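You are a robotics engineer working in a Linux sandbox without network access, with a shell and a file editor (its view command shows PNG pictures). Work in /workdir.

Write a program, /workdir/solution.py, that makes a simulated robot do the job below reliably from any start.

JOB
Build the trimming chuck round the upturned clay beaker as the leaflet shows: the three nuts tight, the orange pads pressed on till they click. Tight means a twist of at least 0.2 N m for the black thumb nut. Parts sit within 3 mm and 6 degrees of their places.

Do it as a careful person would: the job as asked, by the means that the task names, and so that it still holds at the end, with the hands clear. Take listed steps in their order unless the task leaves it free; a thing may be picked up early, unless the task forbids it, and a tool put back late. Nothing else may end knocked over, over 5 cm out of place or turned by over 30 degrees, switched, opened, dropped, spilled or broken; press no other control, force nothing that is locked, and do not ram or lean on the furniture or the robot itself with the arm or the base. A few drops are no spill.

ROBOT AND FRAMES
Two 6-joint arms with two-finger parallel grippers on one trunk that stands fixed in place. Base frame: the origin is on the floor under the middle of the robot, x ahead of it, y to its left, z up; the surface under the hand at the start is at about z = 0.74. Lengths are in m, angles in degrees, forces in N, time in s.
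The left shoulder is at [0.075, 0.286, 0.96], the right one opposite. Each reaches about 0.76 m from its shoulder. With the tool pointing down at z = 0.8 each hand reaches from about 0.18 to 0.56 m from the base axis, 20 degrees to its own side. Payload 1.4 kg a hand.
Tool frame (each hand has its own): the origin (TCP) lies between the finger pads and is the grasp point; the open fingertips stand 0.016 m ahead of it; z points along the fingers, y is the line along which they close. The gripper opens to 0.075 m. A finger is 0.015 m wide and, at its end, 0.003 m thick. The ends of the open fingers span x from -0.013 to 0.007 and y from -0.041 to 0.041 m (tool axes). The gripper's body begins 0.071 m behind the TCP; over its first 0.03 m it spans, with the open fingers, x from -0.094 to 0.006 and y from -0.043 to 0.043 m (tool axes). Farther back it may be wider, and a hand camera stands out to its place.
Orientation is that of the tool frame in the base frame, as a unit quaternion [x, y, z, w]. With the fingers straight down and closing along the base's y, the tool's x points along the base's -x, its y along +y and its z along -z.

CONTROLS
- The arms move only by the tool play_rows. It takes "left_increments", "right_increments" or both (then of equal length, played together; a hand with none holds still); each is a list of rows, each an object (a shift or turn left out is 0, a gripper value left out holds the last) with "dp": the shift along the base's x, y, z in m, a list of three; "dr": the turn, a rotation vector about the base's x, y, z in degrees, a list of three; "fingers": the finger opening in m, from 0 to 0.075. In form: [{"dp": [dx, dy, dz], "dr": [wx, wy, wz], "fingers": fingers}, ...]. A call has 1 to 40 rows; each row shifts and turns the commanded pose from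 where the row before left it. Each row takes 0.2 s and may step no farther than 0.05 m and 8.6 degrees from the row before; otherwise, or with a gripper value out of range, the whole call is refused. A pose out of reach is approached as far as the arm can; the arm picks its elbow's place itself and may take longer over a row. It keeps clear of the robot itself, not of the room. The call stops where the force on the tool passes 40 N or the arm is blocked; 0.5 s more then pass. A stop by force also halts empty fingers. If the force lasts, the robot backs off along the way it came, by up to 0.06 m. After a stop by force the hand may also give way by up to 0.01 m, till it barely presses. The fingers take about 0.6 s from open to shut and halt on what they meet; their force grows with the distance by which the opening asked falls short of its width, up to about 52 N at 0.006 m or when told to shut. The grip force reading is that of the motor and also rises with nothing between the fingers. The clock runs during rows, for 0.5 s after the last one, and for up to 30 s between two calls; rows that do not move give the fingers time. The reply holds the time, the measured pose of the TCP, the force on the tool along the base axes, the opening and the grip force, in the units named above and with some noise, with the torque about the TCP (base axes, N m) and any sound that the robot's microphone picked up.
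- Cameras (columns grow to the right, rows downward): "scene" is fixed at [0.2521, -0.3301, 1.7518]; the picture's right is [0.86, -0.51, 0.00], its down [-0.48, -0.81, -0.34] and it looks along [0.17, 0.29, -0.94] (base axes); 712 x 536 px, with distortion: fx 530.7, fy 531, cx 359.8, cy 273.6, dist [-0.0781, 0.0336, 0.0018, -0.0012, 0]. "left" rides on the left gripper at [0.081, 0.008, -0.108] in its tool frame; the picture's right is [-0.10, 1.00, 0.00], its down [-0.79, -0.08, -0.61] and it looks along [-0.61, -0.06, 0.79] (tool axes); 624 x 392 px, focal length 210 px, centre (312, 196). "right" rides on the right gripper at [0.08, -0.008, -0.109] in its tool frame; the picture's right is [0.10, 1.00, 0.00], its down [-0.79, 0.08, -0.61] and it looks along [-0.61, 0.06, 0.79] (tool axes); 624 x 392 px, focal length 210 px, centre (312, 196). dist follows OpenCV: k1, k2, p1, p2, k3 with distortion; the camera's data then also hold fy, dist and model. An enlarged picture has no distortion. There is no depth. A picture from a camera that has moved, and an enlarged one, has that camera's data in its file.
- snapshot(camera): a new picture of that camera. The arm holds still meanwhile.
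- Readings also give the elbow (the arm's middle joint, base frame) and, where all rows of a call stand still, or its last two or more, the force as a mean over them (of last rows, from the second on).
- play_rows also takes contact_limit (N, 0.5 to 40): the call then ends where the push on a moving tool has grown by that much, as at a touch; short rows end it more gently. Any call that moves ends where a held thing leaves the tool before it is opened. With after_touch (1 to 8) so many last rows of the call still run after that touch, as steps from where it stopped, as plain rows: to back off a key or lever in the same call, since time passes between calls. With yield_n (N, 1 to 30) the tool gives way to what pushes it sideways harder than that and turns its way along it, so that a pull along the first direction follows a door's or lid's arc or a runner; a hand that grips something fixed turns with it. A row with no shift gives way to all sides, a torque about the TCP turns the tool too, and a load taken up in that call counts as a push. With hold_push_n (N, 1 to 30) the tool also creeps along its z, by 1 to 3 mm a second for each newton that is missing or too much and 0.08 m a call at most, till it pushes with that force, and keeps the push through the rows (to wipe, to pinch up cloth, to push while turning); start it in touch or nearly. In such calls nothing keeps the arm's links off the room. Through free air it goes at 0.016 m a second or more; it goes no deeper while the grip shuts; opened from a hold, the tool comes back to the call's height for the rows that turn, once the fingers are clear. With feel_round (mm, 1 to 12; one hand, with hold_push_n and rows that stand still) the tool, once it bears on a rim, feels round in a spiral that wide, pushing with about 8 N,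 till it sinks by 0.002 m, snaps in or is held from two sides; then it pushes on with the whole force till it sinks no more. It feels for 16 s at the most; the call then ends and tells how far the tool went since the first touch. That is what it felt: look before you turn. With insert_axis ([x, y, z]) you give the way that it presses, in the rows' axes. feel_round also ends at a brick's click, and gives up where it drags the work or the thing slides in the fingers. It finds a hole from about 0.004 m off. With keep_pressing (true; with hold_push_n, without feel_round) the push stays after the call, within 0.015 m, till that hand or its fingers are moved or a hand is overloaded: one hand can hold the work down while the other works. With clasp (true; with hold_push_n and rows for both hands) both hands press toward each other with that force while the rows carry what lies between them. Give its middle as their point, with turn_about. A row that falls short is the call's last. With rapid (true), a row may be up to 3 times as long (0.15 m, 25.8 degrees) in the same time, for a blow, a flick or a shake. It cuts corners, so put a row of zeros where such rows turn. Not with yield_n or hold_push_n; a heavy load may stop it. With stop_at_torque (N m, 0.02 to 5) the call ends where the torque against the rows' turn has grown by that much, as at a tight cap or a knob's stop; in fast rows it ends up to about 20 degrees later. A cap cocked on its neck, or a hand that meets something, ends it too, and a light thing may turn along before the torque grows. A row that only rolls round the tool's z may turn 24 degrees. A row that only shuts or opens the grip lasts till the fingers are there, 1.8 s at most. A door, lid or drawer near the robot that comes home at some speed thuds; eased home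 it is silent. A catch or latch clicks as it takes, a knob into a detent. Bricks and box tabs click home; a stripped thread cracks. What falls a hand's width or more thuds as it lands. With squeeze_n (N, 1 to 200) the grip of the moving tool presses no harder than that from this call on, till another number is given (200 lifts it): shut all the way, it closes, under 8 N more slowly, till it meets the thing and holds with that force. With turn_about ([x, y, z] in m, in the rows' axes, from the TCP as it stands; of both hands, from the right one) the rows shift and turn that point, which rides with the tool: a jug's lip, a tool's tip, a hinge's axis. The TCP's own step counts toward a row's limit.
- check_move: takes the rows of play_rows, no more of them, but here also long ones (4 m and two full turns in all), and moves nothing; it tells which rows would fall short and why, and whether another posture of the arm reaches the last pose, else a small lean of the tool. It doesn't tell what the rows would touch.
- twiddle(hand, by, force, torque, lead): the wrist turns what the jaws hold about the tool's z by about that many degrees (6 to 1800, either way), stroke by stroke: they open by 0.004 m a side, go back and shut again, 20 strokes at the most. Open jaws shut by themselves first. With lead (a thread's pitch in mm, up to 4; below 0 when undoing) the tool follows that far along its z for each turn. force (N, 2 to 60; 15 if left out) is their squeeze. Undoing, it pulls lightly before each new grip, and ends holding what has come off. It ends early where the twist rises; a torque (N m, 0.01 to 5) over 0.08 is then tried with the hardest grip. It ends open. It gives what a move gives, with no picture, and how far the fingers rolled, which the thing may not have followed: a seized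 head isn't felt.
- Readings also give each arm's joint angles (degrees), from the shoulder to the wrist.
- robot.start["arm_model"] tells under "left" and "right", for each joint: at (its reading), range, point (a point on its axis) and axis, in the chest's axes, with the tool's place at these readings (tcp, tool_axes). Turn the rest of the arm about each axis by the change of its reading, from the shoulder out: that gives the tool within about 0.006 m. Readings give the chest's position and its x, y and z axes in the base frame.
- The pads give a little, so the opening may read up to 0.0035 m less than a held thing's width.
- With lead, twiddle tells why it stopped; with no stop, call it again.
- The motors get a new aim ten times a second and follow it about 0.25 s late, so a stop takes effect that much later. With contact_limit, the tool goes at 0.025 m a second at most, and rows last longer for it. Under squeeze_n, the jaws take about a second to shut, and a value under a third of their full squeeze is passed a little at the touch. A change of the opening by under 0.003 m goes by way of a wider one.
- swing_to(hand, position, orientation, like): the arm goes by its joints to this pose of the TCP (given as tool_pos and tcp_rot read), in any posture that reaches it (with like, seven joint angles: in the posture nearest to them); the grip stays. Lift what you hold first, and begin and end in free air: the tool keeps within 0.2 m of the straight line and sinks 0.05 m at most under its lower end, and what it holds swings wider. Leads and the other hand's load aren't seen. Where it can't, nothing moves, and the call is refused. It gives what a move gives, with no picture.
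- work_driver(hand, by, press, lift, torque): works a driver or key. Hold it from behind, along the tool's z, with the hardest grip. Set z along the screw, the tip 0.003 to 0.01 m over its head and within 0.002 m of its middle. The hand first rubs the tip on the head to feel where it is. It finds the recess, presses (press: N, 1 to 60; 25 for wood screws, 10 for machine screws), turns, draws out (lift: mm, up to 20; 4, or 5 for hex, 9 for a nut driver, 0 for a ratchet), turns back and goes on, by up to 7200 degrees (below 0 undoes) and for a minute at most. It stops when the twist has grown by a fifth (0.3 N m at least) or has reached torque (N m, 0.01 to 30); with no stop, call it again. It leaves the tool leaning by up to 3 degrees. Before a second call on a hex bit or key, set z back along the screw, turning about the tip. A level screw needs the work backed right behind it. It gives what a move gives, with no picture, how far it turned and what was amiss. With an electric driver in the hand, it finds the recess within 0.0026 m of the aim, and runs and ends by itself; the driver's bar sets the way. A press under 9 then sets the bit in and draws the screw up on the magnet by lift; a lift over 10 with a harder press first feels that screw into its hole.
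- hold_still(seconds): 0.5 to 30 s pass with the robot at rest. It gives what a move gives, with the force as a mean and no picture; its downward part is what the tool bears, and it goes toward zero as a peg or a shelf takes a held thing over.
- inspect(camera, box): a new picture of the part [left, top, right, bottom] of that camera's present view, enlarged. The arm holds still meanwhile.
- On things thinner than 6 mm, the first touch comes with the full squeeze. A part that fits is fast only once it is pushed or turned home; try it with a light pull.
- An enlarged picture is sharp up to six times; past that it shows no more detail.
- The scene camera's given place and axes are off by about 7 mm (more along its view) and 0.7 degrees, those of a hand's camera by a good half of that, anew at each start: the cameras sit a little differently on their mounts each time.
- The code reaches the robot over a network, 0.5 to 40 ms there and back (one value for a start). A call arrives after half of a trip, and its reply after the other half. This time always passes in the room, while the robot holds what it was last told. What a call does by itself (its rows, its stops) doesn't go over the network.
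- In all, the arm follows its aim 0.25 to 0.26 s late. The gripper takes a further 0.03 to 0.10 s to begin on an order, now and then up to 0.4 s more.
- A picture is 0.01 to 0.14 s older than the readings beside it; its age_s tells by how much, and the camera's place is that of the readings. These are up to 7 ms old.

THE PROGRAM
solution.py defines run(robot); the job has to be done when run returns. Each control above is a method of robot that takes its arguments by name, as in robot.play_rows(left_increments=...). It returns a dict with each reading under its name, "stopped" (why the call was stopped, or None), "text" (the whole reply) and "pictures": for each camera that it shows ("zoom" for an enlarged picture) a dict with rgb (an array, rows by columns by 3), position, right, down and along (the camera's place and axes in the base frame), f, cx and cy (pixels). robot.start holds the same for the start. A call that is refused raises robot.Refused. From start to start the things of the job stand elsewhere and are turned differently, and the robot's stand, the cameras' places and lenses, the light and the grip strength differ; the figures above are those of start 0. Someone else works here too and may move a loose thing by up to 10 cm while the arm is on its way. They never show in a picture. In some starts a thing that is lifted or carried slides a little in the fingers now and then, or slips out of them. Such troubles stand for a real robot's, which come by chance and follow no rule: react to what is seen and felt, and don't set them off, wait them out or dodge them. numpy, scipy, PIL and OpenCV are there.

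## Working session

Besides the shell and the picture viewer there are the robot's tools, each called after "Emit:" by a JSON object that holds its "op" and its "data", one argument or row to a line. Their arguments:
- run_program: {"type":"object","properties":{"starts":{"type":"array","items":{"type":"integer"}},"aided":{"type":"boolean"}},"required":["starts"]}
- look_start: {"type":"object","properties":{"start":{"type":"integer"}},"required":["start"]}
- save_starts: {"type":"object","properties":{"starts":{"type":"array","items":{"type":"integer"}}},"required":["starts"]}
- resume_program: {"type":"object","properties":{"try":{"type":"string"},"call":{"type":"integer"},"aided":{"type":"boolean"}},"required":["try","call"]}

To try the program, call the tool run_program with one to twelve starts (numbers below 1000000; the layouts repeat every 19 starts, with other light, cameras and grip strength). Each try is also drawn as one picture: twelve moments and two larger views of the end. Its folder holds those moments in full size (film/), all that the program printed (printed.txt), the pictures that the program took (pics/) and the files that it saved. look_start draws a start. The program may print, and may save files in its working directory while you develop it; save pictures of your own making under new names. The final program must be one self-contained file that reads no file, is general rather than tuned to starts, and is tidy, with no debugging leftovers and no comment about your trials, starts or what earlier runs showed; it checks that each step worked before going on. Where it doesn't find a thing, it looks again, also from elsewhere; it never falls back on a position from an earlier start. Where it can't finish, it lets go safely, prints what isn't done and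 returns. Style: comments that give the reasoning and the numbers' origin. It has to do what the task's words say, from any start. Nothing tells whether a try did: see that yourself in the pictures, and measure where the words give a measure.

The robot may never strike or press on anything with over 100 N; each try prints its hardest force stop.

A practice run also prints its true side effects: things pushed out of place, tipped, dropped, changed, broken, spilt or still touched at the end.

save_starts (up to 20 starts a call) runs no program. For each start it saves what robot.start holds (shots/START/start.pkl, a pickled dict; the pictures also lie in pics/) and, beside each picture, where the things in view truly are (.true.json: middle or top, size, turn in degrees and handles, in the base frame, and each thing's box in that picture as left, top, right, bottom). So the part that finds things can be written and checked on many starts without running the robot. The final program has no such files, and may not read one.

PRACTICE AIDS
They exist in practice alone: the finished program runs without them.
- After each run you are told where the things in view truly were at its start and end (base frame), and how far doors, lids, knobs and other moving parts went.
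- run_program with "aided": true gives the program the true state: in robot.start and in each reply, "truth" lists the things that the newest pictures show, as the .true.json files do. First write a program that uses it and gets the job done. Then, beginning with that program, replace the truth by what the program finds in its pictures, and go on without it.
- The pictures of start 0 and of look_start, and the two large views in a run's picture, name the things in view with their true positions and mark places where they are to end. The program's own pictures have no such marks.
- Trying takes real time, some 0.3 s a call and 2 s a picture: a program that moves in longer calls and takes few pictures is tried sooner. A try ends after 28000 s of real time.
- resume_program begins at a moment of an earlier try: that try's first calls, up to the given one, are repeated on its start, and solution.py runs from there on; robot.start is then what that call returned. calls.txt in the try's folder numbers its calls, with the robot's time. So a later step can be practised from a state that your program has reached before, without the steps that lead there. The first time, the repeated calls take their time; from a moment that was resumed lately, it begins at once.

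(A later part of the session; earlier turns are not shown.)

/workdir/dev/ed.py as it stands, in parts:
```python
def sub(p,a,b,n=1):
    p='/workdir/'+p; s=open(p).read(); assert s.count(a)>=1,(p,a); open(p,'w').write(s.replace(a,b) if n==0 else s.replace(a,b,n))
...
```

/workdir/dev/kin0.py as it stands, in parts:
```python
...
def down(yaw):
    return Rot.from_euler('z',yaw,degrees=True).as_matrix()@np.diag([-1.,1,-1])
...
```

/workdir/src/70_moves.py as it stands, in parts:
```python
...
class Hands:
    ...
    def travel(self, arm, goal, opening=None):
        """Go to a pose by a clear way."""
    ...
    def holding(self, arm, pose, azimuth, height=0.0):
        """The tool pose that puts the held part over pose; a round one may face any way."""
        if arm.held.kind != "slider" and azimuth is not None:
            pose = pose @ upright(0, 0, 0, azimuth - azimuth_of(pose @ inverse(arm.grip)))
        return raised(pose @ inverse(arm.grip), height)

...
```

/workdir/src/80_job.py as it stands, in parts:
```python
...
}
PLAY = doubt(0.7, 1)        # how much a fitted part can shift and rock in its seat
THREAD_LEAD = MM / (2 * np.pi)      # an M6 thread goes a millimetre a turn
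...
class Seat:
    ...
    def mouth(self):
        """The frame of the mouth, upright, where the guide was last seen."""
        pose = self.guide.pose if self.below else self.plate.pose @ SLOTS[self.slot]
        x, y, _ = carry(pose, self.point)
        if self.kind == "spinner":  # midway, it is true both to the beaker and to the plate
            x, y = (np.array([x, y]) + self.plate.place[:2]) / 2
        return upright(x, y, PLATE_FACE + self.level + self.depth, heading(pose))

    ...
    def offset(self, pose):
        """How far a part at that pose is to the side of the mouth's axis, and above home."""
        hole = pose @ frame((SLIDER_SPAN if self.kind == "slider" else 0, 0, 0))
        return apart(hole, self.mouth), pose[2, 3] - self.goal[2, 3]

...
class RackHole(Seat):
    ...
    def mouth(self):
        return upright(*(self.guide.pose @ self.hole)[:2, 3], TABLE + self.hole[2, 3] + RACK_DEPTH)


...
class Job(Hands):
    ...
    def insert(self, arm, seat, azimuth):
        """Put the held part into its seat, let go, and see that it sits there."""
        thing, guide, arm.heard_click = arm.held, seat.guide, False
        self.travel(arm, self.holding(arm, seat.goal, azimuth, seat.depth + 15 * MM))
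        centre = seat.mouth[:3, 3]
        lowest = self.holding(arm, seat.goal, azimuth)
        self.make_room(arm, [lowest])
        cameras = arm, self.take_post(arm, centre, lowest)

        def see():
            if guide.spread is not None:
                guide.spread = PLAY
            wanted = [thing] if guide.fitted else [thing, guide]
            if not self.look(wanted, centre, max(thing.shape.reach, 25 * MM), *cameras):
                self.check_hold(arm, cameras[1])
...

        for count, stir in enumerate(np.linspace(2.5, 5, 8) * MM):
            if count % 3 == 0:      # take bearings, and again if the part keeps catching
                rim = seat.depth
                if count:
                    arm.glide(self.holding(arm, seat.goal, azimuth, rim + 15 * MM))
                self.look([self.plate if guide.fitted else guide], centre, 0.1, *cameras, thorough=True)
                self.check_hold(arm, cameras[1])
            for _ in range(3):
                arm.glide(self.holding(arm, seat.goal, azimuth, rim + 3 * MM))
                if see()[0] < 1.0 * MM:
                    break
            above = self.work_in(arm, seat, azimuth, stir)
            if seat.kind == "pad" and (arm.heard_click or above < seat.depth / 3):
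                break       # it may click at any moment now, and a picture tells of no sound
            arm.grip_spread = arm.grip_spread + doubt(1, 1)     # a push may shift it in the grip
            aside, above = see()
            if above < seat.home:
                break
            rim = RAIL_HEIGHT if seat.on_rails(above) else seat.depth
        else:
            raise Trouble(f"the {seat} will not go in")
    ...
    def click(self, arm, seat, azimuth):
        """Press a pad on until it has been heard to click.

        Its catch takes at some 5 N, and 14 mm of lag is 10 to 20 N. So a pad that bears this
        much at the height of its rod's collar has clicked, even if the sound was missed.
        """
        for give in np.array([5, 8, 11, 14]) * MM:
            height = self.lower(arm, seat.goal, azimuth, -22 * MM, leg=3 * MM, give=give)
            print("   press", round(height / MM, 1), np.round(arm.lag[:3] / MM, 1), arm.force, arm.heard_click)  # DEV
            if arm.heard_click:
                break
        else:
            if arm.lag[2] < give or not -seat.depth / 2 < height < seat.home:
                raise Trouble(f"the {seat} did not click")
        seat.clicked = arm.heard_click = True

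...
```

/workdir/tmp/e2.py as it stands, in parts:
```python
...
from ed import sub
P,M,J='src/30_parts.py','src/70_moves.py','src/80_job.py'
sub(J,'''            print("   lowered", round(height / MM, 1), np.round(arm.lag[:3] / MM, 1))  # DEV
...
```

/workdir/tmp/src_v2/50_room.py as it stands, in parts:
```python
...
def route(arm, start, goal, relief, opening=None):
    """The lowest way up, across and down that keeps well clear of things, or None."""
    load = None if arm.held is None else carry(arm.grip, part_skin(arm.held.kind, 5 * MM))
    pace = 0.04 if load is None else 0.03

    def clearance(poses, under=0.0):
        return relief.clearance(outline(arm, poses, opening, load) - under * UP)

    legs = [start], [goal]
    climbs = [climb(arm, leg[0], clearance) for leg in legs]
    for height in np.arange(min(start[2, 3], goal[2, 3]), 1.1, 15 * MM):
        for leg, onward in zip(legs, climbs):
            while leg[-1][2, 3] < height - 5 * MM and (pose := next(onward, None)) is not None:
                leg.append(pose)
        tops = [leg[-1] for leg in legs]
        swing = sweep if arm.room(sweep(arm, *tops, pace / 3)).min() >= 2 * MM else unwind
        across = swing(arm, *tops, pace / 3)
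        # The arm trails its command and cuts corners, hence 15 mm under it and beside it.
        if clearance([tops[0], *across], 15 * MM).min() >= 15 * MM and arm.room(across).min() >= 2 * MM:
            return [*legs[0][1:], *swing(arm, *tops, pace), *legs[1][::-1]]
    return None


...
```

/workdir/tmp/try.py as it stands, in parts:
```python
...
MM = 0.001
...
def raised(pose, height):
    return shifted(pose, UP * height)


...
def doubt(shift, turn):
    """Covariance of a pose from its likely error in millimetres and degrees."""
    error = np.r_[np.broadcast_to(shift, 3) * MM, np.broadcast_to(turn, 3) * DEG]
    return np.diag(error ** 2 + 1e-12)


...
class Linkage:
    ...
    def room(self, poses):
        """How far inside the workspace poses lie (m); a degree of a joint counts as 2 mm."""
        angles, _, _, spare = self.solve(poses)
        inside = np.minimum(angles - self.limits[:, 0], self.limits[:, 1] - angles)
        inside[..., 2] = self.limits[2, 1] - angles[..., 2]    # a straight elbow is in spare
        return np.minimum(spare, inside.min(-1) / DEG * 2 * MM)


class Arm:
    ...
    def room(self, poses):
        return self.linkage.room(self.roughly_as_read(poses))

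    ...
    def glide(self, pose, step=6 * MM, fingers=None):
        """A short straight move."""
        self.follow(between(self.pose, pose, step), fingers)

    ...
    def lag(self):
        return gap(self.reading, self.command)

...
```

View /workdir/tmp/m.png

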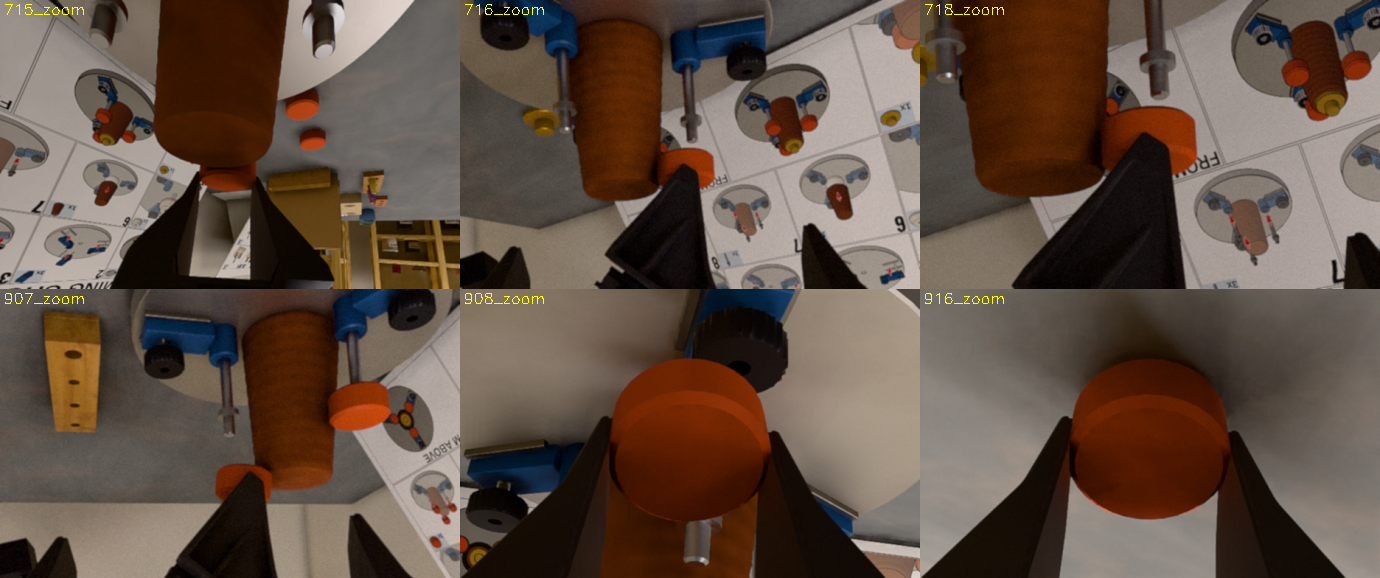

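```bash
cd /workdir; sed -n 317,376p runs/058_start321/log.txt | cut -c1-200
```

```text
[700] look {'plate': 0.9} ld[0.97 0.14 0.22 0.08 0.09 0.02]
[702] look {'plate': 0.9} rd[11.1   2.71  2.34  0.33 -0.    0.27]
MISSING {} cal [array([ 0.43,  2.19, -2.62]), array([-0.72, -0.49, -3.59])]
===== pad 1 call 708 t 934.9
SAVED s_058_start321_708 at call 708
[709] look {'rack': 0.88} rackd[0. 0. 0. 0. 0. 0.]
[710] look {'pad': 0.97} padd[0. 0. 0. 0. 0. 0.]
[711] look {'pad': 0.99} padd[0. 0. 0. 0. 0. 0.]
[712] look {'pad': 0.95} padd[0. 0. 0. 0. 0. 0.]
[713] look {'spinner': 0.93} spinnerd[0. 0. 0. 0. 0. 0.]
plan pad 10.27 right 42 5 50  (6.5, 0) [0.41 0.   0.74] [ 0.64 -0.11  0.84]
[715] look {'pad': 0.95} rd[ 2.74 -1.23  0.54 -0.54 -0.38 -0.11] padd[-2.79 -1.01  0.14 -0.03 -0.06  0.02]
[717] look {'pad': 0.9} rd[ 0.61 -0.19 -0.22  0.02  0.17 -0.05] padd[-1.74  1.04  0.02 -0.01 -0.03  5.49]
[719] look {'pad': 0.89} rd[-0.24  0.11  0.26 -0.01  0.03 -0.03] padd[ 0.72 -0.43 -0.03  0.   -0.01  1.59]
[723] look {'pad': 0.78} rd[ 0.26 -0.38  0.71 -0.    0.22  0.01] padd[ 0.85  1.05 25.85 -0.08  0.03  0.02]
[728] look {'plate': 0.89} ld[-0.27  0.85  1.03  0.   -0.06 -0.13] rd[ 2.03  1.13  2.5  -0.35 -0.11 -0.09]
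[730] look {'pad': 0.78} ld[ 0.1   0.2  -0.1  -0.02 -0.01 -0.  ] rd[ 0.03  0.43  0.07 -0.01 -0.04 -0.19] padd[ 236.46 -113.69  102.47   -0.07    0.41   44.63]
[733] look {'pad': 0.84} ld[-0.07 -0.12 -0.16 -0.05  0.01  0.  ] rd[ 0.44  0.8   1.04  0.23 -0.09 -0.05] padd[  0.66   1.06 -11.37   0.52  -0.42   0.63]
   at [ 2.3 18.1] 0.3 lag [-0.2  0.6  0.9]
[736] look {'pad': 0.89} ld[-0.04 -0.12 -0.07 -0.03 -0.01  0.02] rd[ 0.01  0.1  -0.11  0.05 -0.01  0.08] padd[ 0.25 -2.44 -2.25  0.21  0.03 -0.01]
   at [ 0.3 15.9] 0.5 lag [ 0.  -0.3 -0.1]
   lowered 0.1 [-1.2  1.6  3.5]
   press -1.8 [-0.4  2.2  7.5] [-6.6 -2.   8.2] True
[751] look {'pad': 0.89} ld[ 0.01  0.01 -0.16 -0.02  0.01  0.03] rd[ 1.82  1.21 -0.26 -0.63  0.19  0.06] padd[-0.7   0.94  1.09  0.44  0.59 -0.  ]
   seated pad 1 0.8859315589353612 [1.2 1.1] 0.7
===== pad 3 call 751 t 1000.8
SAVED s_058_start321_751 at call 751
plan pad 10.48 right 54 35 70  (6.5, 7) [0.61 0.1  0.74] [ 0.64 -0.2   0.84]
[754] look {'pad': 0.92} rd[ 0.72  0.13  1.32  0.1  -0.3  -0.04] padd[-3.55  0.77 -0.02 -0.    0.01 -0.28]
[756] look {'pad': 0.97} rd[ 0.18  0.24  0.24 -0.06 -0.    0.02] padd[-0.68 -1.16 -0.02  0.01  0.   -2.16]
[758] look {'pad': 0.97} rd[ 0.17 -0.17  0.1  -0.02  0.04 -0.11] padd[-0.4   0.63 -0.02  0.01 -0.01  5.49]
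[762] look {'pad': 0.97} rd[0. 0. 0. 0. 0. 0.] padd[ 2.79  0.46 22.25  0.   -0.42  0.11]
[767] look {'plate': 0.76} ld[ 0.38 -0.99 -0.81  0.16  0.04 -0.28] rd[-0.05 -1.28  0.61  0.31 -0.17 -0.4 ]
[769] look {'pad': 0.92} ld[-0.18 -0.03  0.16  0.   -0.   -0.01] rd[ 0.04  0.51 -0.1   0.1   0.03  0.13] padd[  31.6  -298.62  104.19    0.48   -0.18   34.8 ]
[772] look {'pad': 0.95} ld[-0.04 -0.13  0.04  0.02  0.    0.02] rd[-0.09  0.4   0.11  0.09 -0.09  0.03] padd[ -0.44   0.06 -12.28  -0.39   0.47   0.06]
   at [ 0.8 15.2] 0.4 lag [-0.5  0.1 -1. ]
   lowered -0.1 [-0.3  0.6  3.1]
   press -1.2 [-0.8  1.3  7.5] [ 4.1 -2.7  7.2] True
[787] look {'pad': 0.89} ld[ 0.11  0.04 -0.   -0.03  0.    0.03] rd[-1.42 -0.36  0.58  0.12 -0.04 -0.08] padd[0.06 0.83 0.87 0.21 0.2  0.  ]
   seated pad 3 0.8904665314401623 [0.3 0.9] 0.3
===== pad 2 call 787 t 1077.6
SAVED s_058_start321_787 at call 787
[788] look {'pad': 0.95} padd[0. 0. 0. 0. 0. 0.]
plan pad 3.54 right 42 0 5  (0, 0) [0.61 0.01 0.74] [ 0.57 -0.16  0.84]
[792] look {'pad': 0.95} rd[ 1.74  0.23  0.89 -0.04 -0.1   0.97] padd[-0.14 -0.81  0.2  -0.01  0.01  0.12]
[794] look {'pad': 0.94} rd[ 0.18 -0.04 -0.72 -0.01  0.03 -0.03] padd[-0.75  0.39  0.06  0.   -0.01  2.35]
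[796] look {'pad': 0.85} rd[ 0.25 -0.07  0.37 -0.05  0.04 -0.04] padd[-1.04  0.47 -0.03  0.01 -0.01  5.55]
[800] look {'pad': 0.87} rd[-0.41 -0.14 -0.79  0.09  0.12 -0.06] padd[-1.02 -0.61 21.32  0.    0.11 -0.14]
[805] look {'plate': 0.83} ld[ 0.42 -0.34  0.25  0.02  0.01  0.08] rd[ 2.85 -0.34  3.4   0.05 -0.13  0.1 ]
[807] look {'pad': 0.9} ld[ 0.01  0.03  0.06  0.02 -0.03  0.01] rd[ 0.72  0.3  -0.37 -0.01 -0.02 -0.11] padd[ -24.34 -161.27  120.05    0.53   -3.32    4.71]
[810] look {'pad': 0.69} ld[-0.28  0.04  0.19 -0.03  0.06 -0.03] rd[ 0.44  0.42  2.74  0.39 -0.22 -0.  ] padd[ 2.5   0.31 -1.52  0.36 -1.96 -0.26]
   at [17.2 41.2] 5.2 lag [ 8.   1.8 19.8]
[813] look {'pad': 0.82} ld[-0.21  0.06  0.04  0.01 -0.    0.03] rd[ 0.45  0.67  1.55 -0.02 -0.22  0.09] padd[ 0.11  0.04  0.72 -0.44  0.37  0.21]
   at [17.5 41.9] 4.8 lag [ 8.   1.9 20.8]
[816] look {'pad': 0.83} ld[-0.11  0.08  0.05  0.01 -0.02  0.01] rd[ 0.41  0.14  0.74 -0.13 -0.24  0.05] padd[ 0.46  0.23  0.23  0.35  0.   -0.12]
   at [18.  42.1] 4.8 lag [ 8.4  2.3 21.7]
   lowered 41.8 [14.   3.6 24.5]
   lowered 45.1 [4.5 2.7 9.5]
[821] look {'pad': 0.86} ld[ 0.04  0.09 -0.08  0.03 -0.02  0.05] rd[ 0.91 -0.88 -1.33  0.14  0.03  0.14] padd[-11.08  -2.39   1.33   0.2    3.52   0.56]
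   at [ 6.8 43.4] 1.7 lag [4.5 2.9 9.5]
```

```bash
cd /workdir; cat tmp/k1.txt tmp/k2.txt | cut -c1-200; grep -h "press.*False" runs/058*/log.txt | awk 'NR%4==0' | cut -c1-80; cat > tmp/e3.py <<'E'
import sys; sys.path.insert(0,'dev')
from ed import sub
R,M,J='src/50_room.py','src/70_moves.py','src/80_job.py'
sub(R,'''        # The arm trails its command and cuts corners, hence 15 mm under it and beside it.
''','''        # The arm trails its command and cuts corners, hence 15 mm under it and beside it,
        # and a halt before it goes down.
''')
sub(R,'''*swing(arm, *tops, pace), *legs[1][::-1]]''','''*swing(arm, *tops, pace), *tops[1:] * 2, *legs[1][::-1]]''')
sub(J,'''        self.travel(arm, self.holding(arm, seat.goal, azimuth, seat.depth + 15 * MM))
        centre = seat.mouth[:3, 3]
        lowest = self.holding(arm, seat.goal, azimuth)
''','''        centre, lowest = seat.mouth[:3, 3], self.holding(arm, seat.goal, azimuth)
        # A pad passes the beaker's top by only 4 mm, so if reach allows, it first stops above that.
        high = seat.kind == "pad" and arm.room(raised(lowest, OVER_BEAKER)) > 6 * MM
        self.travel(arm, raised(lowest, OVER_BEAKER if high else seat.depth + 15 * MM))
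''')
sub(J,'''            for _ in range(3):
                arm.glide(self.holding(arm, seat.goal, azimuth, rim + 3 * MM))
''','''            for _ in range(3):
                aside, above = seat.offset(arm.pose @ arm.grip)
                if aside > 3 * MM and above > rim + 20 * MM:    # over the mouth first, and then down
                    arm.glide(self.holding(arm, seat.goal, azimuth, above + 3 * MM))
                arm.glide(self.holding(arm, seat.goal, azimuth, rim + 3 * MM))
''')
sub(J,'''PLAY = doubt(0.7, 1) ''','''OVER_BEAKER = 50 * MM       # a pad this far above home clears the beaker's top by 8 mm
PLAY = doubt(0.7, 1) ''')
sub(J,'''            if arm.lag[2] < give or not -seat.depth / 2 < height < seat.home:
''','''            if arm.lag[2] < give or height > seat.home:
''')
E
```

```text
   press -3.4 [ 2.1  1.2 14.6] [-2.5 -1.  22.5] False
   press -3.3 [ 3.7  5.8 15. ] [-8.1 -6.5 21.4] False
   press -4.5 [ 3.  -1.6 14.8] [-6.9 -2.9 22. ] False
   press -3.6 [ 0.8 -3.5 14.9] [-6.   6.4 16.6] False
   press -3.5 [ 2.  -2.7 14.4] [-9.6  8.3 14.1] False
   press -3.7 [ 3.4 -5.7 17.7] [-5.8  5.3 14.1] False
   press -3.3 [ 1.4 -3.4 15.2] [-3.1  2.7 17.7] False
```

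```bash
cd /workdir; sed -i 's/if aside > 3 \* MM and above/if aside > 2 * MM and above/' tmp/e3.py; python tmp/e3.py && python dev/build.py; for i in $(seq 50); do pgrep -f dev/kin.py >/dev/null || break; sleep 10; done; cat tmp/k1.txt tmp/k2.txt | cut -c1-200
```

```text
/workdir/solution.py 2820 lines
undefined []
6 done 16 carries 17 rows 2093 nopost 0 strokes [95, 125, 170] 88s []
0 done 16 carries 17 rows 2091 nopost 0 strokes [125, 170, 170] 94s []
2 done 16 carries 18 rows 2108 nopost 0 strokes [75, 150, 170] 66s []
4 done 16 carries 18 rows 2249 nopost 0 strokes [170, 170, 170] 111s []
8 done 16 carries 17 rows 2170 nopost 0 strokes [135, 170, 170] 127s ['push pad [ 0.67 -0.02  0.74] 4.5 170 135 [-29.54   5.21   0.  ]']
10 done 16 carries 19 rows 2500 nopost 0 strokes [155, 170, 170] 67s ['push cone [0.81 0.23 0.74] 76.4 210 150 [-47.63 -27.5    0.  ]', 'push cone [0.76 0.2  0.74] 8.0 120 90 [-27.5   47.63   0.  ]']
17 done 16 carries 19 rows 2418 nopost 0 strokes [80, 110, 170] 109s []
1 done 16 carries 17 rows 2199 nopost 0 strokes [90, 150, 170] 88s []
3 done 16 carries 17 rows 2098 nopost 0 strokes [95, 165, 170] 100s []
5 done 16 carries 18 rows 2310 nopost 0 strokes [125, 170, 170] 121s []
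7 done 16 carries 19 rows 2470 nopost 0 strokes [135, 170, 170] 122s ['push pad [ 0.68 -0.04  0.74] 4.6 160 45 [-28.19  10.26   0.  ]']
```

```bash
cd /workdir; for n in 6 17 1 2 3; do echo "== $n"; grep "^plan pad" tmp/kin_$n.txt | cut -c1-100; done; cat tmp/k1.txt tmp/k2.txt | wc -l; pkill -f dev/kin.py; cp solution.py tmp/solution_v4.py; rm -rf tmp/src_v4; cp -r src tmp/src_v4; python -c "import ast;ast.parse(open('solution.py').read())"; grep -c DEV solution.py; grep -n "print(" solution.py
```

```text
== 6
plan pad 6.21 right 39 40 -25  (6.5, 0) [0.49 0.04 0.74] [ 0.63 -0.2   0.84]
plan pad 6.36 left 54 -25 -60  (6.5, 0) [0.65 0.01 0.74] [ 0.58 -0.12  0.84]
plan pad 5.51 left 42 0 -40  (0, 0) [0.68 0.16 0.74] [0.4  0.   0.74]
plan pad 1.54 right 21 40 30  (0, 0) [ 0.4  -0.    0.74] [ 0.54 -0.2   0.84]
== 17
plan pad 7.94 right 45 40 60  (6.5, 0) [0.46 0.04 0.74] [ 0.64 -0.12  0.84]
plan pad 11.88 left 30 -20 -40  (0, 0) [0.61 0.09 0.74] [0.4  0.   0.74]
plan pad 9.02 right 54 40 70  (6.5, 7) [ 0.4  -0.    0.74] [ 0.64 -0.2   0.84]
plan pad 3.41 right 45 -5 0  (0, 0) [0.6  0.01 0.74] [ 0.56 -0.16  0.84]
== 1
plan pad 4.78 right 33 60 0  (0, 0) [0.31 0.16 0.74] [ 0.61 -0.1   0.84]
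plan pad 2.91 left 39 -20 -50  (0, 0) [0.56 0.14 0.74] [ 0.54 -0.06  0.84]
plan pad 3.52 right 48 15 55  (0, 0) [ 0.72 -0.22  0.74] [ 0.54 -0.15  0.84]
== 2
plan pad 5.49 right 33 40 5  (0, 0) [0.54 0.05 0.74] [ 0.62 -0.12  0.84]
plan pad 2.97 left 42 -20 -45  (0, 0) [0.42 0.19 0.74] [ 0.54 -0.09  0.84]
plan pad 3.84 left 12 -10 -45  (0, 0) [0.54 0.23 0.74] [0.35 0.   0.74]
plan pad 2.04 right 24 45 65  (0, 0) [0.35 0.   0.74] [ 0.55 -0.17  0.84]
== 3
plan pad 4.44 right 33 35 5  (0, 0) [ 0.36 -0.09  0.74] [ 0.6  -0.11  0.84]
plan pad 2.67 left 36 -15 -45  (0, 0) [0.5  0.18 0.74] [ 0.52 -0.07  0.84]
plan pad 5.89 left 39 25 -45  (0, 0) [0.64 0.23 0.74] [0.35 0.   0.74]
plan pad 1.94 right 24 45 55  (0, 0) [ 0.35 -0.    0.74] [ 0.52 -0.15  0.84]
11
0
2817:        print(f"Gave up at {trouble}. Not done: {', '.join(undone) if job.seats else 'everything'}.")
2819:        print("The chuck is built: the nuts are tight and the pads have clicked.")
```

Emit:
{"op": "run_program", "data": {
  "starts": [400,401,402,403,404,405,406,407,408,409]
}}

```text
start 400: the program ran to its end; ended at 2087 s after 1349 calls; force stops 0; side effects: none; picture: runs/061_start400/film.png
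truly, at the start (base frame, m): chuck plate middle [0.57, -0.101, 0.77], turned -89.0 degrees; centre pin middle [0.546, -0.289, 0.763], turned -7.0 degrees; centring cone middle [0.388, -0.296, 0.752], turned -158.0 degrees; leather-hard beaker middle [0.458, -0.53, 0.792], turned 28.0 degrees; trimming spinner middle [0.738, -0.334, 0.749], turned -63.0 degrees; chuck slider middle [0.356, 0.002, 0.751], turned 71.0 degrees; chuck rod middle [0.475, -0.318, 0.781], turned -90.0 degrees; chuck slider middle [0.643, 0.157, 0.751], turned 60.0 degrees; chuck rod middle [0.475, -0.362, 0.781], turned -90.0 degrees; chuck slider middle [0.48, 0.23, 0.751], turned 116.0 degrees; chuck rod middle [0.475, -0.406, 0.781], turned -90.0 degrees; black thumb nut middle [0.685, 0.058, 0.747], turned 74.0 degrees; chuck pad middle [0.726, -0.21, 0.749], turned 154.0 degrees; black thumb nut middle [0.392, -0.083, 0.747], turned 104.0 degrees; chuck pad middle [0.315, 0.157, 0.749], turned -107.0 degrees; black thumb nut middle [0.449, 0.12, 0.747], turned -84.0 degrees
truly, at the end (base frame, m): chuck plate middle [0.57, -0.101, 0.77], turned -90.0 degrees; centre pin middle [0.57, -0.101, 0.785], turned 9.0 degrees; leather-hard beaker middle [0.571, -0.101, 0.828], turned 76.0 degrees; trimming spinner middle [0.572, -0.101, 0.89], turned -39.0 degrees; chuck slider middle [0.643, -0.1, 0.787], turned 0.0 degrees; chuck rod middle [0.621, -0.101, 0.816], turned -4.0 degrees; chuck slider middle [0.534, -0.164, 0.787], turned -120.0 degrees; chuck rod middle [0.545, -0.059, 0.816], turned -54.0 degrees; chuck slider middle [0.533, -0.039, 0.787], turned 120.0 degrees; chuck rod middle [0.545, -0.144, 0.816], turned -30.0 degrees; black thumb nut middle [0.524, -0.181,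 0.795], turned -12.0 degrees; chuck pad middle [0.545, -0.144, 0.848], turned -161.0 degrees; black thumb nut middle [0.523, -0.022, 0.795], turned 59.0 degrees; chuck pad middle [0.621, -0.101, 0.848], turned -163.0 degrees; black thumb nut middle [0.662, -0.101, 0.795], turned -157.0 degrees; chuck pad middle [0.545, -0.059, 0.848], turned 163.0 degrees
The chuck is built: the nuts are tight and the pads have clicked.

start 401: the program ran to its end; ended at 1905 s after 1261 calls; force stops 0; side effects: none; picture: runs/061_start401/film.png
truly, at the start (base frame, m): chuck plate middle [0.576, -0.122, 0.77], turned -85.0 degrees; centre pin middle [0.457, -0.279, 0.763], turned -141.0 degrees; centring cone middle [0.392, -0.129, 0.752], turned -123.0 degrees; leather-hard beaker middle [0.527, -0.447, 0.792], turned 33.0 degrees; trimming spinner middle [0.546, -0.361, 0.749], turned 91.0 degrees; chuck slider middle [0.392, 0.047, 0.751], turned -25.0 degrees; chuck rod middle [0.358, -0.302, 0.781], turned -82.0 degrees; chuck slider middle [0.713, 0.231, 0.751], turned -21.0 degrees; chuck rod middle [0.364, -0.346, 0.781], turned -82.0 degrees; chuck slider middle [0.402, 0.13, 0.751], turned -2.0 degrees; chuck rod middle [0.37, -0.389, 0.781], turned -82.0 degrees; black thumb nut middle [0.304, -0.12, 0.747], turned 151.0 degrees; chuck pad middle [0.427, 0.191, 0.749], turned 105.0 degrees; black thumb nut middle [0.298, 0.232, 0.747], turned -95.0 degrees; chuck pad middle [0.544, 0.235, 0.749], turned -104.0 degrees; black thumb nut middle [0.28, -0.006, 0.747], turned 100.0 degrees
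truly, at the end (base frame, m): chuck plate middle [0.576, -0.122, 0.77], turned -86.0 degrees; centring cone middle [0.576, -0.122, 0.788], turned -84.0 degrees; leather-hard beaker middle [0.575, -0.123, 0.828], turned 73.0 degrees; trimming spinner middle [0.575, -0.123, 0.89], turned 121.0 degrees; chuck slider middle [0.535, -0.062, 0.787], turned 125.0 degrees; chuck rod middle [0.548, -0.081, 0.816], turned -57.0 degrees; chuck slider middle [0.544, -0.188, 0.787], turned -115.0 degrees; chuck rod middle [0.554, -0.167, 0.816], turned -13.0 degrees; chuck slider middle [0.648, -0.116, 0.787], turned 5.0 degrees; black thumb nut middle [0.536, -0.205, 0.795], turned 86.0 degrees; chuck pad middle [0.548, -0.081, 0.848], turned 70.0 degrees; black thumb nut middle [0.668, -0.115, 0.795], turned 169.0 degrees; chuck pad middle [0.554, -0.167, 0.848], turned -119.0 degrees; black thumb nut middle [0.524, -0.046, 0.795], turned 36.0 degrees; chuck pad middle [0.626, -0.118, 0.848], turned 147.0 degrees; rod block middle [0.361, -0.324, 0.752], turned -82.0 degrees
The chuck is built: the nuts are tight and the pads have clicked.

start 402: the program ran to its end; ended at 2470 s after 1618 calls; force stops 0; side effects: none; picture: runs/061_start402/film.png
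truly, at the start (base frame, m): chuck plate middle [0.571, -0.107, 0.77], turned -87.0 degrees; centre pin middle [0.4, -0.164, 0.763], turned 34.0 degrees; centring cone middle [0.653, -0.339, 0.752], turned 137.0 degrees; leather-hard beaker middle [0.278, -0.363, 0.792], turned -147.0 degrees; trimming spinner middle [0.621, -0.438, 0.749], turned -170.0 degrees; chuck slider middle [0.267, -0.039, 0.751], turned -79.0 degrees; chuck rod middle [0.491, -0.311, 0.781], turned -68.0 degrees; chuck slider middle [0.664, 0.107, 0.751], turned -89.0 degrees; chuck rod middle [0.508, -0.352, 0.781], turned -68.0 degrees; chuck slider middle [0.289, 0.064, 0.751], turned 145.0 degrees; chuck rod middle [0.524, -0.392, 0.781], turned -68.0 degrees; black thumb nut middle [0.384, -0.249, 0.747], turned 132.0 degrees; chuck pad middle [0.526, 0.181, 0.749], turned 13.0 degrees; black thumb nut middle [0.322, -0.021, 0.747], turned -109.0 degrees; chuck pad middle [0.385, -0.089, 0.749], turned -79.0 degrees; black thumb nut middle [0.607, 0.08, 0.747], turned 75.0 degrees
truly, at the end (base frame, m): chuck plate middle [0.571, -0.107, 0.77], turned -87.0 degrees; centre pin middle [0.572, -0.107, 0.785], turned 33.0 degrees; centring cone middle [0.572, -0.107, 0.788], turned -132.0 degrees; leather-hard beaker middle [0.572, -0.107, 0.828], turned -170.0 degrees; trimming spinner middle [0.572, -0.107, 0.89], turned -134.0 degrees; chuck slider middle [0.532, -0.045, 0.787], turned 124.0 degrees; chuck rod middle [0.622, -0.105, 0.816], turned 12.0 degrees; chuck slider middle [0.538, -0.172, 0.787], turned -117.0 degrees; chuck rod middle [0.544, -0.064, 0.816], turned -38.0 degrees; chuck slider middle [0.644, -0.104, 0.787], turned 3.0 degrees; chuck rod middle [0.548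, -0.151, 0.816], turned 2.0 degrees; black thumb nut middle [0.663, -0.102, 0.795], turned 66.0 degrees; chuck pad middle [0.544, -0.064, 0.848], turned -22.0 degrees; black thumb nut middle [0.522, -0.029, 0.795], turned -161.0 degrees; chuck pad middle [0.622, -0.105, 0.848], turned -108.0 degrees; black thumb nut middle [0.529, -0.188, 0.795], turned 6.0 degrees
The chuck is built: the nuts are tight and the pads have clicked.

start 403: the program ran to its end; ended at 1759 s after 1143 calls; force stops 0; side effects: none; picture: runs/061_start403/film.png
truly, at the start (base frame, m): chuck plate middle [0.435, -0.159, 0.77], turned -175.0 degrees; centre pin middle [0.262, -0.393, 0.763], turned -153.0 degrees; centring cone middle [0.587, -0.43, 0.752], turned 58.0 degrees; leather-hard beaker middle [0.613, -0.539, 0.792], turned 162.0 degrees; trimming spinner middle [0.625, -0.21, 0.749], turned -54.0 degrees; chuck slider middle [0.332, 0.024, 0.751], turned 161.0 degrees; chuck rod middle [0.441, -0.371, 0.781], turned -92.0 degrees; chuck slider middle [0.694, -0.07, 0.751], turned -79.0 degrees; chuck rod middle [0.439, -0.415, 0.781], turned -92.0 degrees; chuck slider middle [0.625, 0.071, 0.751], turned 49.0 degrees; chuck rod middle [0.438, -0.459, 0.781], turned -92.0 degrees; black thumb nut middle [0.453, 0.123, 0.747], turned 176.0 degrees; chuck pad middle [0.587, 0.181, 0.749], turned 156.0 degrees; black thumb nut middle [0.604, -0.001, 0.747], turned -105.0 degrees; chuck pad middle [0.401, 0.238, 0.749], turned -130.0 degrees; black thumb nut middle [0.418, 0.026, 0.747], turned 156.0 degrees
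truly, at the end (base frame, m): chuck plate middle [0.435, -0.159, 0.77], turned -175.0 degrees; leather-hard beaker middle [0.437, -0.16, 0.828], turned -148.0 degrees; trimming spinner middle [0.437, -0.16, 0.89], turned -43.0 degrees; chuck slider middle [0.495, -0.117, 0.787], turned 35.0 degrees; chuck rod middle [0.44, -0.209, 0.816], turned -87.0 degrees; chuck slider middle [0.369, -0.128, 0.787], turned 155.0 degrees; chuck rod middle [0.389, -0.138, 0.816], turned -17.0 degrees; chuck slider middle [0.442, -0.232, 0.787], turned -85.0 degrees; black thumb nut middle [0.443, -0.251, 0.795], turned 100.0 degrees; chuck pad middle [0.389, -0.138, 0.848], turned 120.0 degrees; black thumb nut middle [0.352, -0.121, 0.795], turned -166.0 degrees; chuck pad middle [0.44, -0.209, 0.848], turned -101.0 degrees; black thumb nut middle [0.51, -0.106, 0.795], turned 97.0 degrees; chuck pad middle [0.477, -0.13, 0.848], turned -10.0 degrees; rod block middle [0.44, -0.393, 0.752], turned -92.0 degrees; witness cone middle [0.482, 0.315, 0.764], turned -82.0 degrees
The chuck is built: the nuts are tight and the pads have clicked.

start 404: the program ran to its end; ended at 1934 s after 1241 calls; force stops 0; side effects: none; picture: runs/061_start404/film.png
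truly, at the start (base frame, m): chuck plate middle [0.513, -0.115, 0.77], turned -90.0 degrees; centre pin middle [0.475, -0.383, 0.763], turned -161.0 degrees; centring cone middle [0.54, -0.285, 0.752], turned -119.0 degrees; leather-hard beaker middle [0.594, -0.396, 0.792], turned 177.0 degrees; trimming spinner middle [0.324, -0.135, 0.749], turned -52.0 degrees; chuck slider middle [0.481, 0.058, 0.751], turned -107.0 degrees; chuck rod middle [0.384, -0.352, 0.781], turned -124.0 degrees; chuck slider middle [0.401, 0.18, 0.751], turned -179.0 degrees; chuck rod middle [0.359, -0.388, 0.781], turned -124.0 degrees; chuck slider middle [0.285, -0.044, 0.751], turned 143.0 degrees; chuck rod middle [0.334, -0.425, 0.781], turned -124.0 degrees; black thumb nut middle [0.666, -0.038, 0.747], turned 153.0 degrees; chuck pad middle [0.624, 0.131, 0.749], turned -169.0 degrees; black thumb nut middle [0.369, -0.018, 0.747], turned 11.0 degrees; chuck pad middle [0.607, 0.222, 0.749], turned -9.0 degrees; black thumb nut middle [0.562, 0.117, 0.747], turned 7.0 degrees
truly, at the end (base frame, m): chuck plate middle [0.513, -0.115, 0.77], turned -90.0 degrees; centring cone middle [0.512, -0.115, 0.788], turned -56.0 degrees; leather-hard beaker middle [0.512, -0.115, 0.828], turned -146.0 degrees; trimming spinner middle [0.512, -0.116, 0.89], turned -62.0 degrees; chuck slider middle [0.476, -0.178, 0.787], turned -120.0 degrees; chuck rod middle [0.488, -0.158, 0.816], turned -60.0 degrees; chuck slider middle [0.477, -0.052, 0.787], turned 119.0 degrees; chuck rod middle [0.488, -0.072, 0.816], turned -65.0 degrees; chuck slider middle [0.586, -0.115, 0.787], turned -1.0 degrees; chuck rod middle [0.563, -0.115, 0.816], turned -89.0 degrees; black thumb nut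 middle [0.466, -0.194, 0.795], turned 88.0 degrees; chuck pad middle [0.488, -0.072, 0.848], turned 145.0 degrees; black thumb nut middle [0.605, -0.115, 0.795], turned -69.0 degrees; chuck pad middle [0.488, -0.158, 0.848], turned -35.0 degrees; black thumb nut middle [0.467, -0.035, 0.795], turned -57.0 degrees; chuck pad middle [0.563, -0.115, 0.848], turned -42.0 degrees
The chuck is built: the nuts are tight and the pads have clicked.

start 405: the program ran to its end; ended at 1919 s after 1099 calls; force stops 0; side effects: none; picture: runs/061_start405/film.png
truly, at the start (base frame, m): chuck plate middle [0.583, -0.164, 0.77], turned 4.0 degrees; centre pin middle [0.541, -0.351, 0.763], turned -8.0 degrees; centring cone middle [0.407, -0.184, 0.752], turned 14.0 degrees; leather-hard beaker middle [0.398, -0.418, 0.792], turned 105.0 degrees; trimming spinner middle [0.504, -0.586, 0.749], turned -58.0 degrees; chuck slider middle [0.352, 0.117, 0.751], turned 89.0 degrees; chuck rod middle [0.304, -0.243, 0.781], turned -104.0 degrees; chuck slider middle [0.572, 0.113, 0.751], turned 116.0 degrees; chuck rod middle [0.294, -0.285, 0.781], turned -104.0 degrees; chuck slider middle [0.285, -0.067, 0.751], turned -4.0 degrees; chuck rod middle [0.284, -0.328, 0.781], turned -104.0 degrees; black thumb nut middle [0.329, 0.038, 0.747], turned -129.0 degrees; chuck pad middle [0.644, 0.021, 0.749], turned 1.0 degrees; black thumb nut middle [0.4, -0.093, 0.747], turned -85.0 degrees; chuck pad middle [0.677, 0.168, 0.749], turned 174.0 degrees; black thumb nut middle [0.556, 0.031, 0.747], turned -27.0 degrees
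truly, at the end (base frame, m): chuck plate middle [0.582, -0.164, 0.77], turned 4.0 degrees; centre pin middle [0.582, -0.164, 0.785], turned 13.0 degrees; centring cone middle [0.582, -0.164, 0.788], turned 39.0 degrees; leather-hard beaker middle [0.582, -0.164, 0.828], turned 139.0 degrees; trimming spinner middle [0.582, -0.165, 0.89], turned -8.0 degrees; chuck slider middle [0.648, -0.196, 0.787], turned -26.0 degrees; chuck rod middle [0.628, -0.186, 0.816], turned -94.0 degrees; chuck slider middle [0.577, -0.092, 0.787], turned 94.0 degrees; chuck rod middle [0.579, -0.115, 0.816], turned -154.0 degrees; chuck slider middle [0.522, -0.204, 0.787], turned -146.0 degrees; chuck rod middle [0.542, -0.191, 0.816], turned -13.0 degrees; black thumb nut middle [0.665, -0.204, 0.795], turned 128.0 degrees; chuck pad middle [0.579, -0.115, 0.848], turned -34.0 degrees; black thumb nut middle [0.576, -0.072, 0.795], turned -148.0 degrees; chuck pad middle [0.541, -0.191, 0.848], turned 123.0 degrees; black thumb nut middle [0.506, -0.215, 0.795], turned -88.0 degrees
The chuck is built: the nuts are tight and the pads have clicked.

start 406: the program ran to its end; ended at 1923 s after 1211 calls; force stops 0; side effects: none; picture: runs/061_start406/film.png
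truly, at the start (base frame, m): chuck plate middle [0.513, -0.165, 0.77], turned -90.0 degrees; centre pin middle [0.346, -0.295, 0.763], turned 102.0 degrees; centring cone middle [0.423, -0.589, 0.752], turned 93.0 degrees; leather-hard beaker middle [0.332, -0.416, 0.792], turned 73.0 degrees; trimming spinner middle [0.671, -0.386, 0.749], turned 113.0 degrees; chuck slider middle [0.487, 0.122, 0.751], turned 92.0 degrees; chuck rod middle [0.484, -0.428, 0.781], turned -113.0 degrees; chuck slider middle [0.683, -0.272, 0.751], turned -78.0 degrees; chuck rod middle [0.467, -0.469, 0.781], turned -113.0 degrees; chuck slider middle [0.454, 0.027, 0.751], turned 141.0 degrees; chuck rod middle [0.45, -0.509, 0.781], turned -113.0 degrees; black thumb nut middle [0.329, -0.075, 0.747], turned 175.0 degrees; chuck pad middle [0.621, 0.066, 0.749], turned 154.0 degrees; black thumb nut middle [0.313, -0.183, 0.747], turned -119.0 degrees; chuck pad middle [0.656, 0.156, 0.749], turned -75.0 degrees; black thumb nut middle [0.593, 0.147, 0.747], turned 8.0 degrees
truly, at the end (base frame, m): chuck plate middle [0.513, -0.165, 0.77], turned -90.0 degrees; leather-hard beaker middle [0.513, -0.164, 0.828], turned 119.0 degrees; trimming spinner middle [0.513, -0.164, 0.89], turned 138.0 degrees; chuck slider middle [0.477, -0.101, 0.787], turned 120.0 degrees; chuck rod middle [0.488, -0.209, 0.816], turned -38.0 degrees; chuck slider middle [0.477, -0.228, 0.787], turned -121.0 degrees; chuck rod middle [0.488, -0.121, 0.816], turned -69.0 degrees; chuck slider middle [0.587, -0.165, 0.787], turned 0.0 degrees; black thumb nut middle [0.605, -0.165, 0.795], turned 91.0 degrees; chuck pad middle [0.564, -0.165, 0.848], turned 69.0 degrees; black thumb nut middle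 [0.467, -0.244, 0.795], turned -157.0 degrees; chuck pad middle [0.488, -0.121, 0.848], turned -121.0 degrees; black thumb nut middle [0.467, -0.085, 0.795], turned -58.0 degrees; chuck pad middle [0.488, -0.209, 0.848], turned -163.0 degrees; rod block middle [0.475, -0.448, 0.752], turned -113.0 degrees; witness cone middle [0.482, 0.315, 0.764], turned -82.0 degrees
The chuck is built: the nuts are tight and the pads have clicked.

start 407: the program ran to its end; ended at 1997 s after 1242 calls; force stops 0; side effects: none; picture: runs/061_start407/film.png
truly, at the start (base frame, m): chuck plate middle [0.497, -0.137, 0.77], turned -90.0 degrees; centre pin middle [0.592, -0.422, 0.763], turned 131.0 degrees; centring cone middle [0.518, -0.391, 0.752], turned 170.0 degrees; leather-hard beaker middle [0.651, -0.34, 0.792], turned -47.0 degrees; trimming spinner middle [0.314, -0.297, 0.749], turned 130.0 degrees; chuck slider middle [0.714, 0.113, 0.751], turned -122.0 degrees; chuck rod middle [0.425, -0.359, 0.781], turned -101.0 degrees; chuck slider middle [0.324, -0.072, 0.751], turned 36.0 degrees; chuck rod middle [0.417, -0.403, 0.781], turned -101.0 degrees; chuck slider middle [0.431, 0.108, 0.751], turned -21.0 degrees; chuck rod middle [0.408, -0.446, 0.781], turned -101.0 degrees; black thumb nut middle [0.66, -0.239, 0.747], turned -14.0 degrees; chuck pad middle [0.528, 0.061, 0.749], turned -79.0 degrees; black thumb nut middle [0.501, 0.222, 0.747], turned 84.0 degrees; chuck pad middle [0.573, 0.143, 0.749], turned 116.0 degrees; black thumb nut middle [0.294, 0.083, 0.747], turned 144.0 degrees
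truly, at the end (base frame, m): chuck plate middle [0.497, -0.137, 0.77], turned -91.0 degrees; leather-hard beaker middle [0.498, -0.136, 0.828], turned -23.0 degrees; trimming spinner middle [0.497, -0.135, 0.89], turned 175.0 degrees; chuck slider middle [0.46, -0.2, 0.787], turned -121.0 degrees; chuck slider middle [0.57, -0.139, 0.787], turned -1.0 degrees; chuck rod middle [0.471, -0.094, 0.816], turned -60.0 degrees; chuck slider middle [0.46, -0.074, 0.787], turned 119.0 degrees; chuck rod middle [0.472, -0.181, 0.816], turned -101.0 degrees; black thumb nut middle [0.45, -0.217, 0.795], turned -35.0 degrees; chuck pad middle [0.471, -0.094, 0.848], turned -103.0 degrees; black thumb nut middle [0.452, -0.057, 0.795], turned 22.0 degrees; chuck pad middle [0.472, -0.181, 0.848], turned 105.0 degrees; black thumb nut middle [0.589, -0.139, 0.795], turned 46.0 degrees; chuck pad middle [0.548, -0.138, 0.848], turned -50.0 degrees; rod block middle [0.421, -0.381, 0.752], turned -101.0 degrees; witness cone middle [0.482, 0.315, 0.764], turned -82.0 degrees
The chuck is built: the nuts are tight and the pads have clicked.

start 408: the program ran to its end; ended at 1817 s after 1158 calls; force stops 0; side effects: none; picture: runs/061_start408/film.png
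truly, at the start (base frame, m): chuck plate middle [0.503, -0.166, 0.77], turned -96.0 degrees; centre pin middle [0.552, -0.322, 0.763], turned 54.0 degrees; centring cone middle [0.663, -0.379, 0.752], turned -72.0 degrees; leather-hard beaker middle [0.539, -0.474, 0.792], turned 75.0 degrees; trimming spinner middle [0.523, -0.561, 0.749], turned 105.0 degrees; chuck slider middle [0.407, 0.072, 0.751], turned -10.0 degrees; chuck rod middle [0.4, -0.383, 0.781], turned -106.0 degrees; chuck slider middle [0.325, -0.194, 0.751], turned -106.0 degrees; chuck rod middle [0.388, -0.425, 0.781], turned -106.0 degrees; chuck slider middle [0.53, 0.097, 0.751], turned 152.0 degrees; chuck rod middle [0.376, -0.467, 0.781], turned -106.0 degrees; black thumb nut middle [0.397, 0.139, 0.747], turned 90.0 degrees; chuck pad middle [0.617, 0.004, 0.749], turned 93.0 degrees; black thumb nut middle [0.389, 0.207, 0.747], turned -62.0 degrees; chuck pad middle [0.671, -0.151, 0.749], turned -96.0 degrees; black thumb nut middle [0.701, 0.077, 0.747], turned 128.0 degrees
truly, at the end (base frame, m): chuck plate middle [0.503, -0.166, 0.77], turned -96.0 degrees; centre pin middle [0.503, -0.166, 0.785], turned 79.0 degrees; centring cone middle [0.502, -0.166, 0.788], turned -12.0 degrees; leather-hard beaker middle [0.502, -0.166, 0.828], turned 110.0 degrees; trimming spinner middle [0.502, -0.166, 0.89], turned 150.0 degrees; chuck slider middle [0.575, -0.173, 0.787], turned -5.0 degrees; chuck slider middle [0.46, -0.226, 0.787], turned -126.0 degrees; chuck rod middle [0.483, -0.121, 0.816], turned -66.0 degrees; chuck slider middle [0.473, -0.1, 0.787], turned 114.0 degrees; chuck rod middle [0.473, -0.207, 0.816], turned -32.0 degrees; black thumb nut middle [0.594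, -0.175, 0.795], turned 8.0 degrees; chuck pad middle [0.552, -0.171, 0.848], turned 28.0 degrees; black thumb nut middle [0.465, -0.082, 0.795], turned -129.0 degrees; chuck pad middle [0.473, -0.207, 0.848], turned -82.0 degrees; black thumb nut middle [0.449, -0.241, 0.795], turned 45.0 degrees; chuck pad middle [0.483, -0.121, 0.848], turned -40.0 degrees
The chuck is built: the nuts are tight and the pads have clicked.

start 409: the program ran to its end; ended at 1867 s after 1353 calls; force stops 0; side effects: none; picture: runs/061_start409/film.png
truly, at the start (base frame, m): chuck plate middle [0.493, 0.352, 0.77], turned -43.0 degrees; centre pin middle [0.624, 0.051, 0.763], turned 36.0 degrees; centring cone middle [0.785, 0.238, 0.752], turned 75.0 degrees; leather-hard beaker middle [0.684, 0.136, 0.792], turned -94.0 degrees; trimming spinner middle [0.676, 0.409, 0.749], turned 126.0 degrees; chuck slider middle [0.084, 0.486, 0.751], turned 159.0 degrees; chuck rod middle [0.453, 0.119, 0.781], turned -29.0 degrees; chuck slider middle [0.353, 0.603, 0.751], turned 121.0 degrees; chuck rod middle [0.492, 0.097, 0.781], turned -29.0 degrees; chuck slider middle [0.402, 0.501, 0.751], turned 162.0 degrees; chuck rod middle [0.53, 0.075, 0.781], turned -29.0 degrees; black thumb nut middle [0.616, 0.241, 0.747], turned -163.0 degrees; chuck pad middle [0.286, 0.318, 0.749], turned -84.0 degrees; black thumb nut middle [0.168, 0.548, 0.747], turned -152.0 degrees; chuck pad middle [0.333, 0.46, 0.749], turned 63.0 degrees; black thumb nut middle [0.546, 0.574, 0.747], turned 117.0 degrees
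truly, at the end (base frame, m): chuck plate middle [0.493, 0.352, 0.77], turned -43.0 degrees; centring cone middle [0.493, 0.352, 0.788], turned 57.0 degrees; leather-hard beaker middle [0.493, 0.352, 0.828], turned -74.0 degrees; trimming spinner middle [0.494, 0.352, 0.89], turned 150.0 degrees; chuck slider middle [0.423, 0.369, 0.787], turned 167.0 degrees; chuck rod middle [0.528, 0.388, 0.816], turned 40.0 degrees; chuck slider middle [0.543, 0.405, 0.787], turned 47.0 degrees; chuck rod middle [0.508, 0.304, 0.816], turned 9.0 degrees; chuck slider middle [0.514, 0.282, 0.787], turned -73.0 degrees; chuck rod middle [0.445, 0.363, 0.816], turned -5.0 degrees; black thumb nut middle [0.519, 0.264, 0.795], turned 166.0 degrees; chuck pad middle [0.445, 0.363, 0.848], turned -44.0 degrees; black thumb nut middle [0.556, 0.419, 0.795], turned 151.0 degrees; chuck pad middle [0.528, 0.388, 0.848], turned 74.0 degrees; black thumb nut middle [0.404, 0.373, 0.795], turned 61.0 degrees; chuck pad middle [0.508, 0.304, 0.848], turned -63.0 degrees
The chuck is built: the nuts are tight and the pads have clicked.
```

```bash
cd /workdir; cmp solution.py tmp/solution_v4.py && echo same; wc -l solution.py; ls runs | tail -12; ls runs/061_start405
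```

```text
same
2819 solution.py
059_start329
060_start310
061_start400
061_start401
061_start402
061_start403
061_start404
061_start405
061_start406
061_start407
061_start408
061_start409
calls.txt
film
film.png
pics
printed.txt
solution.py
```

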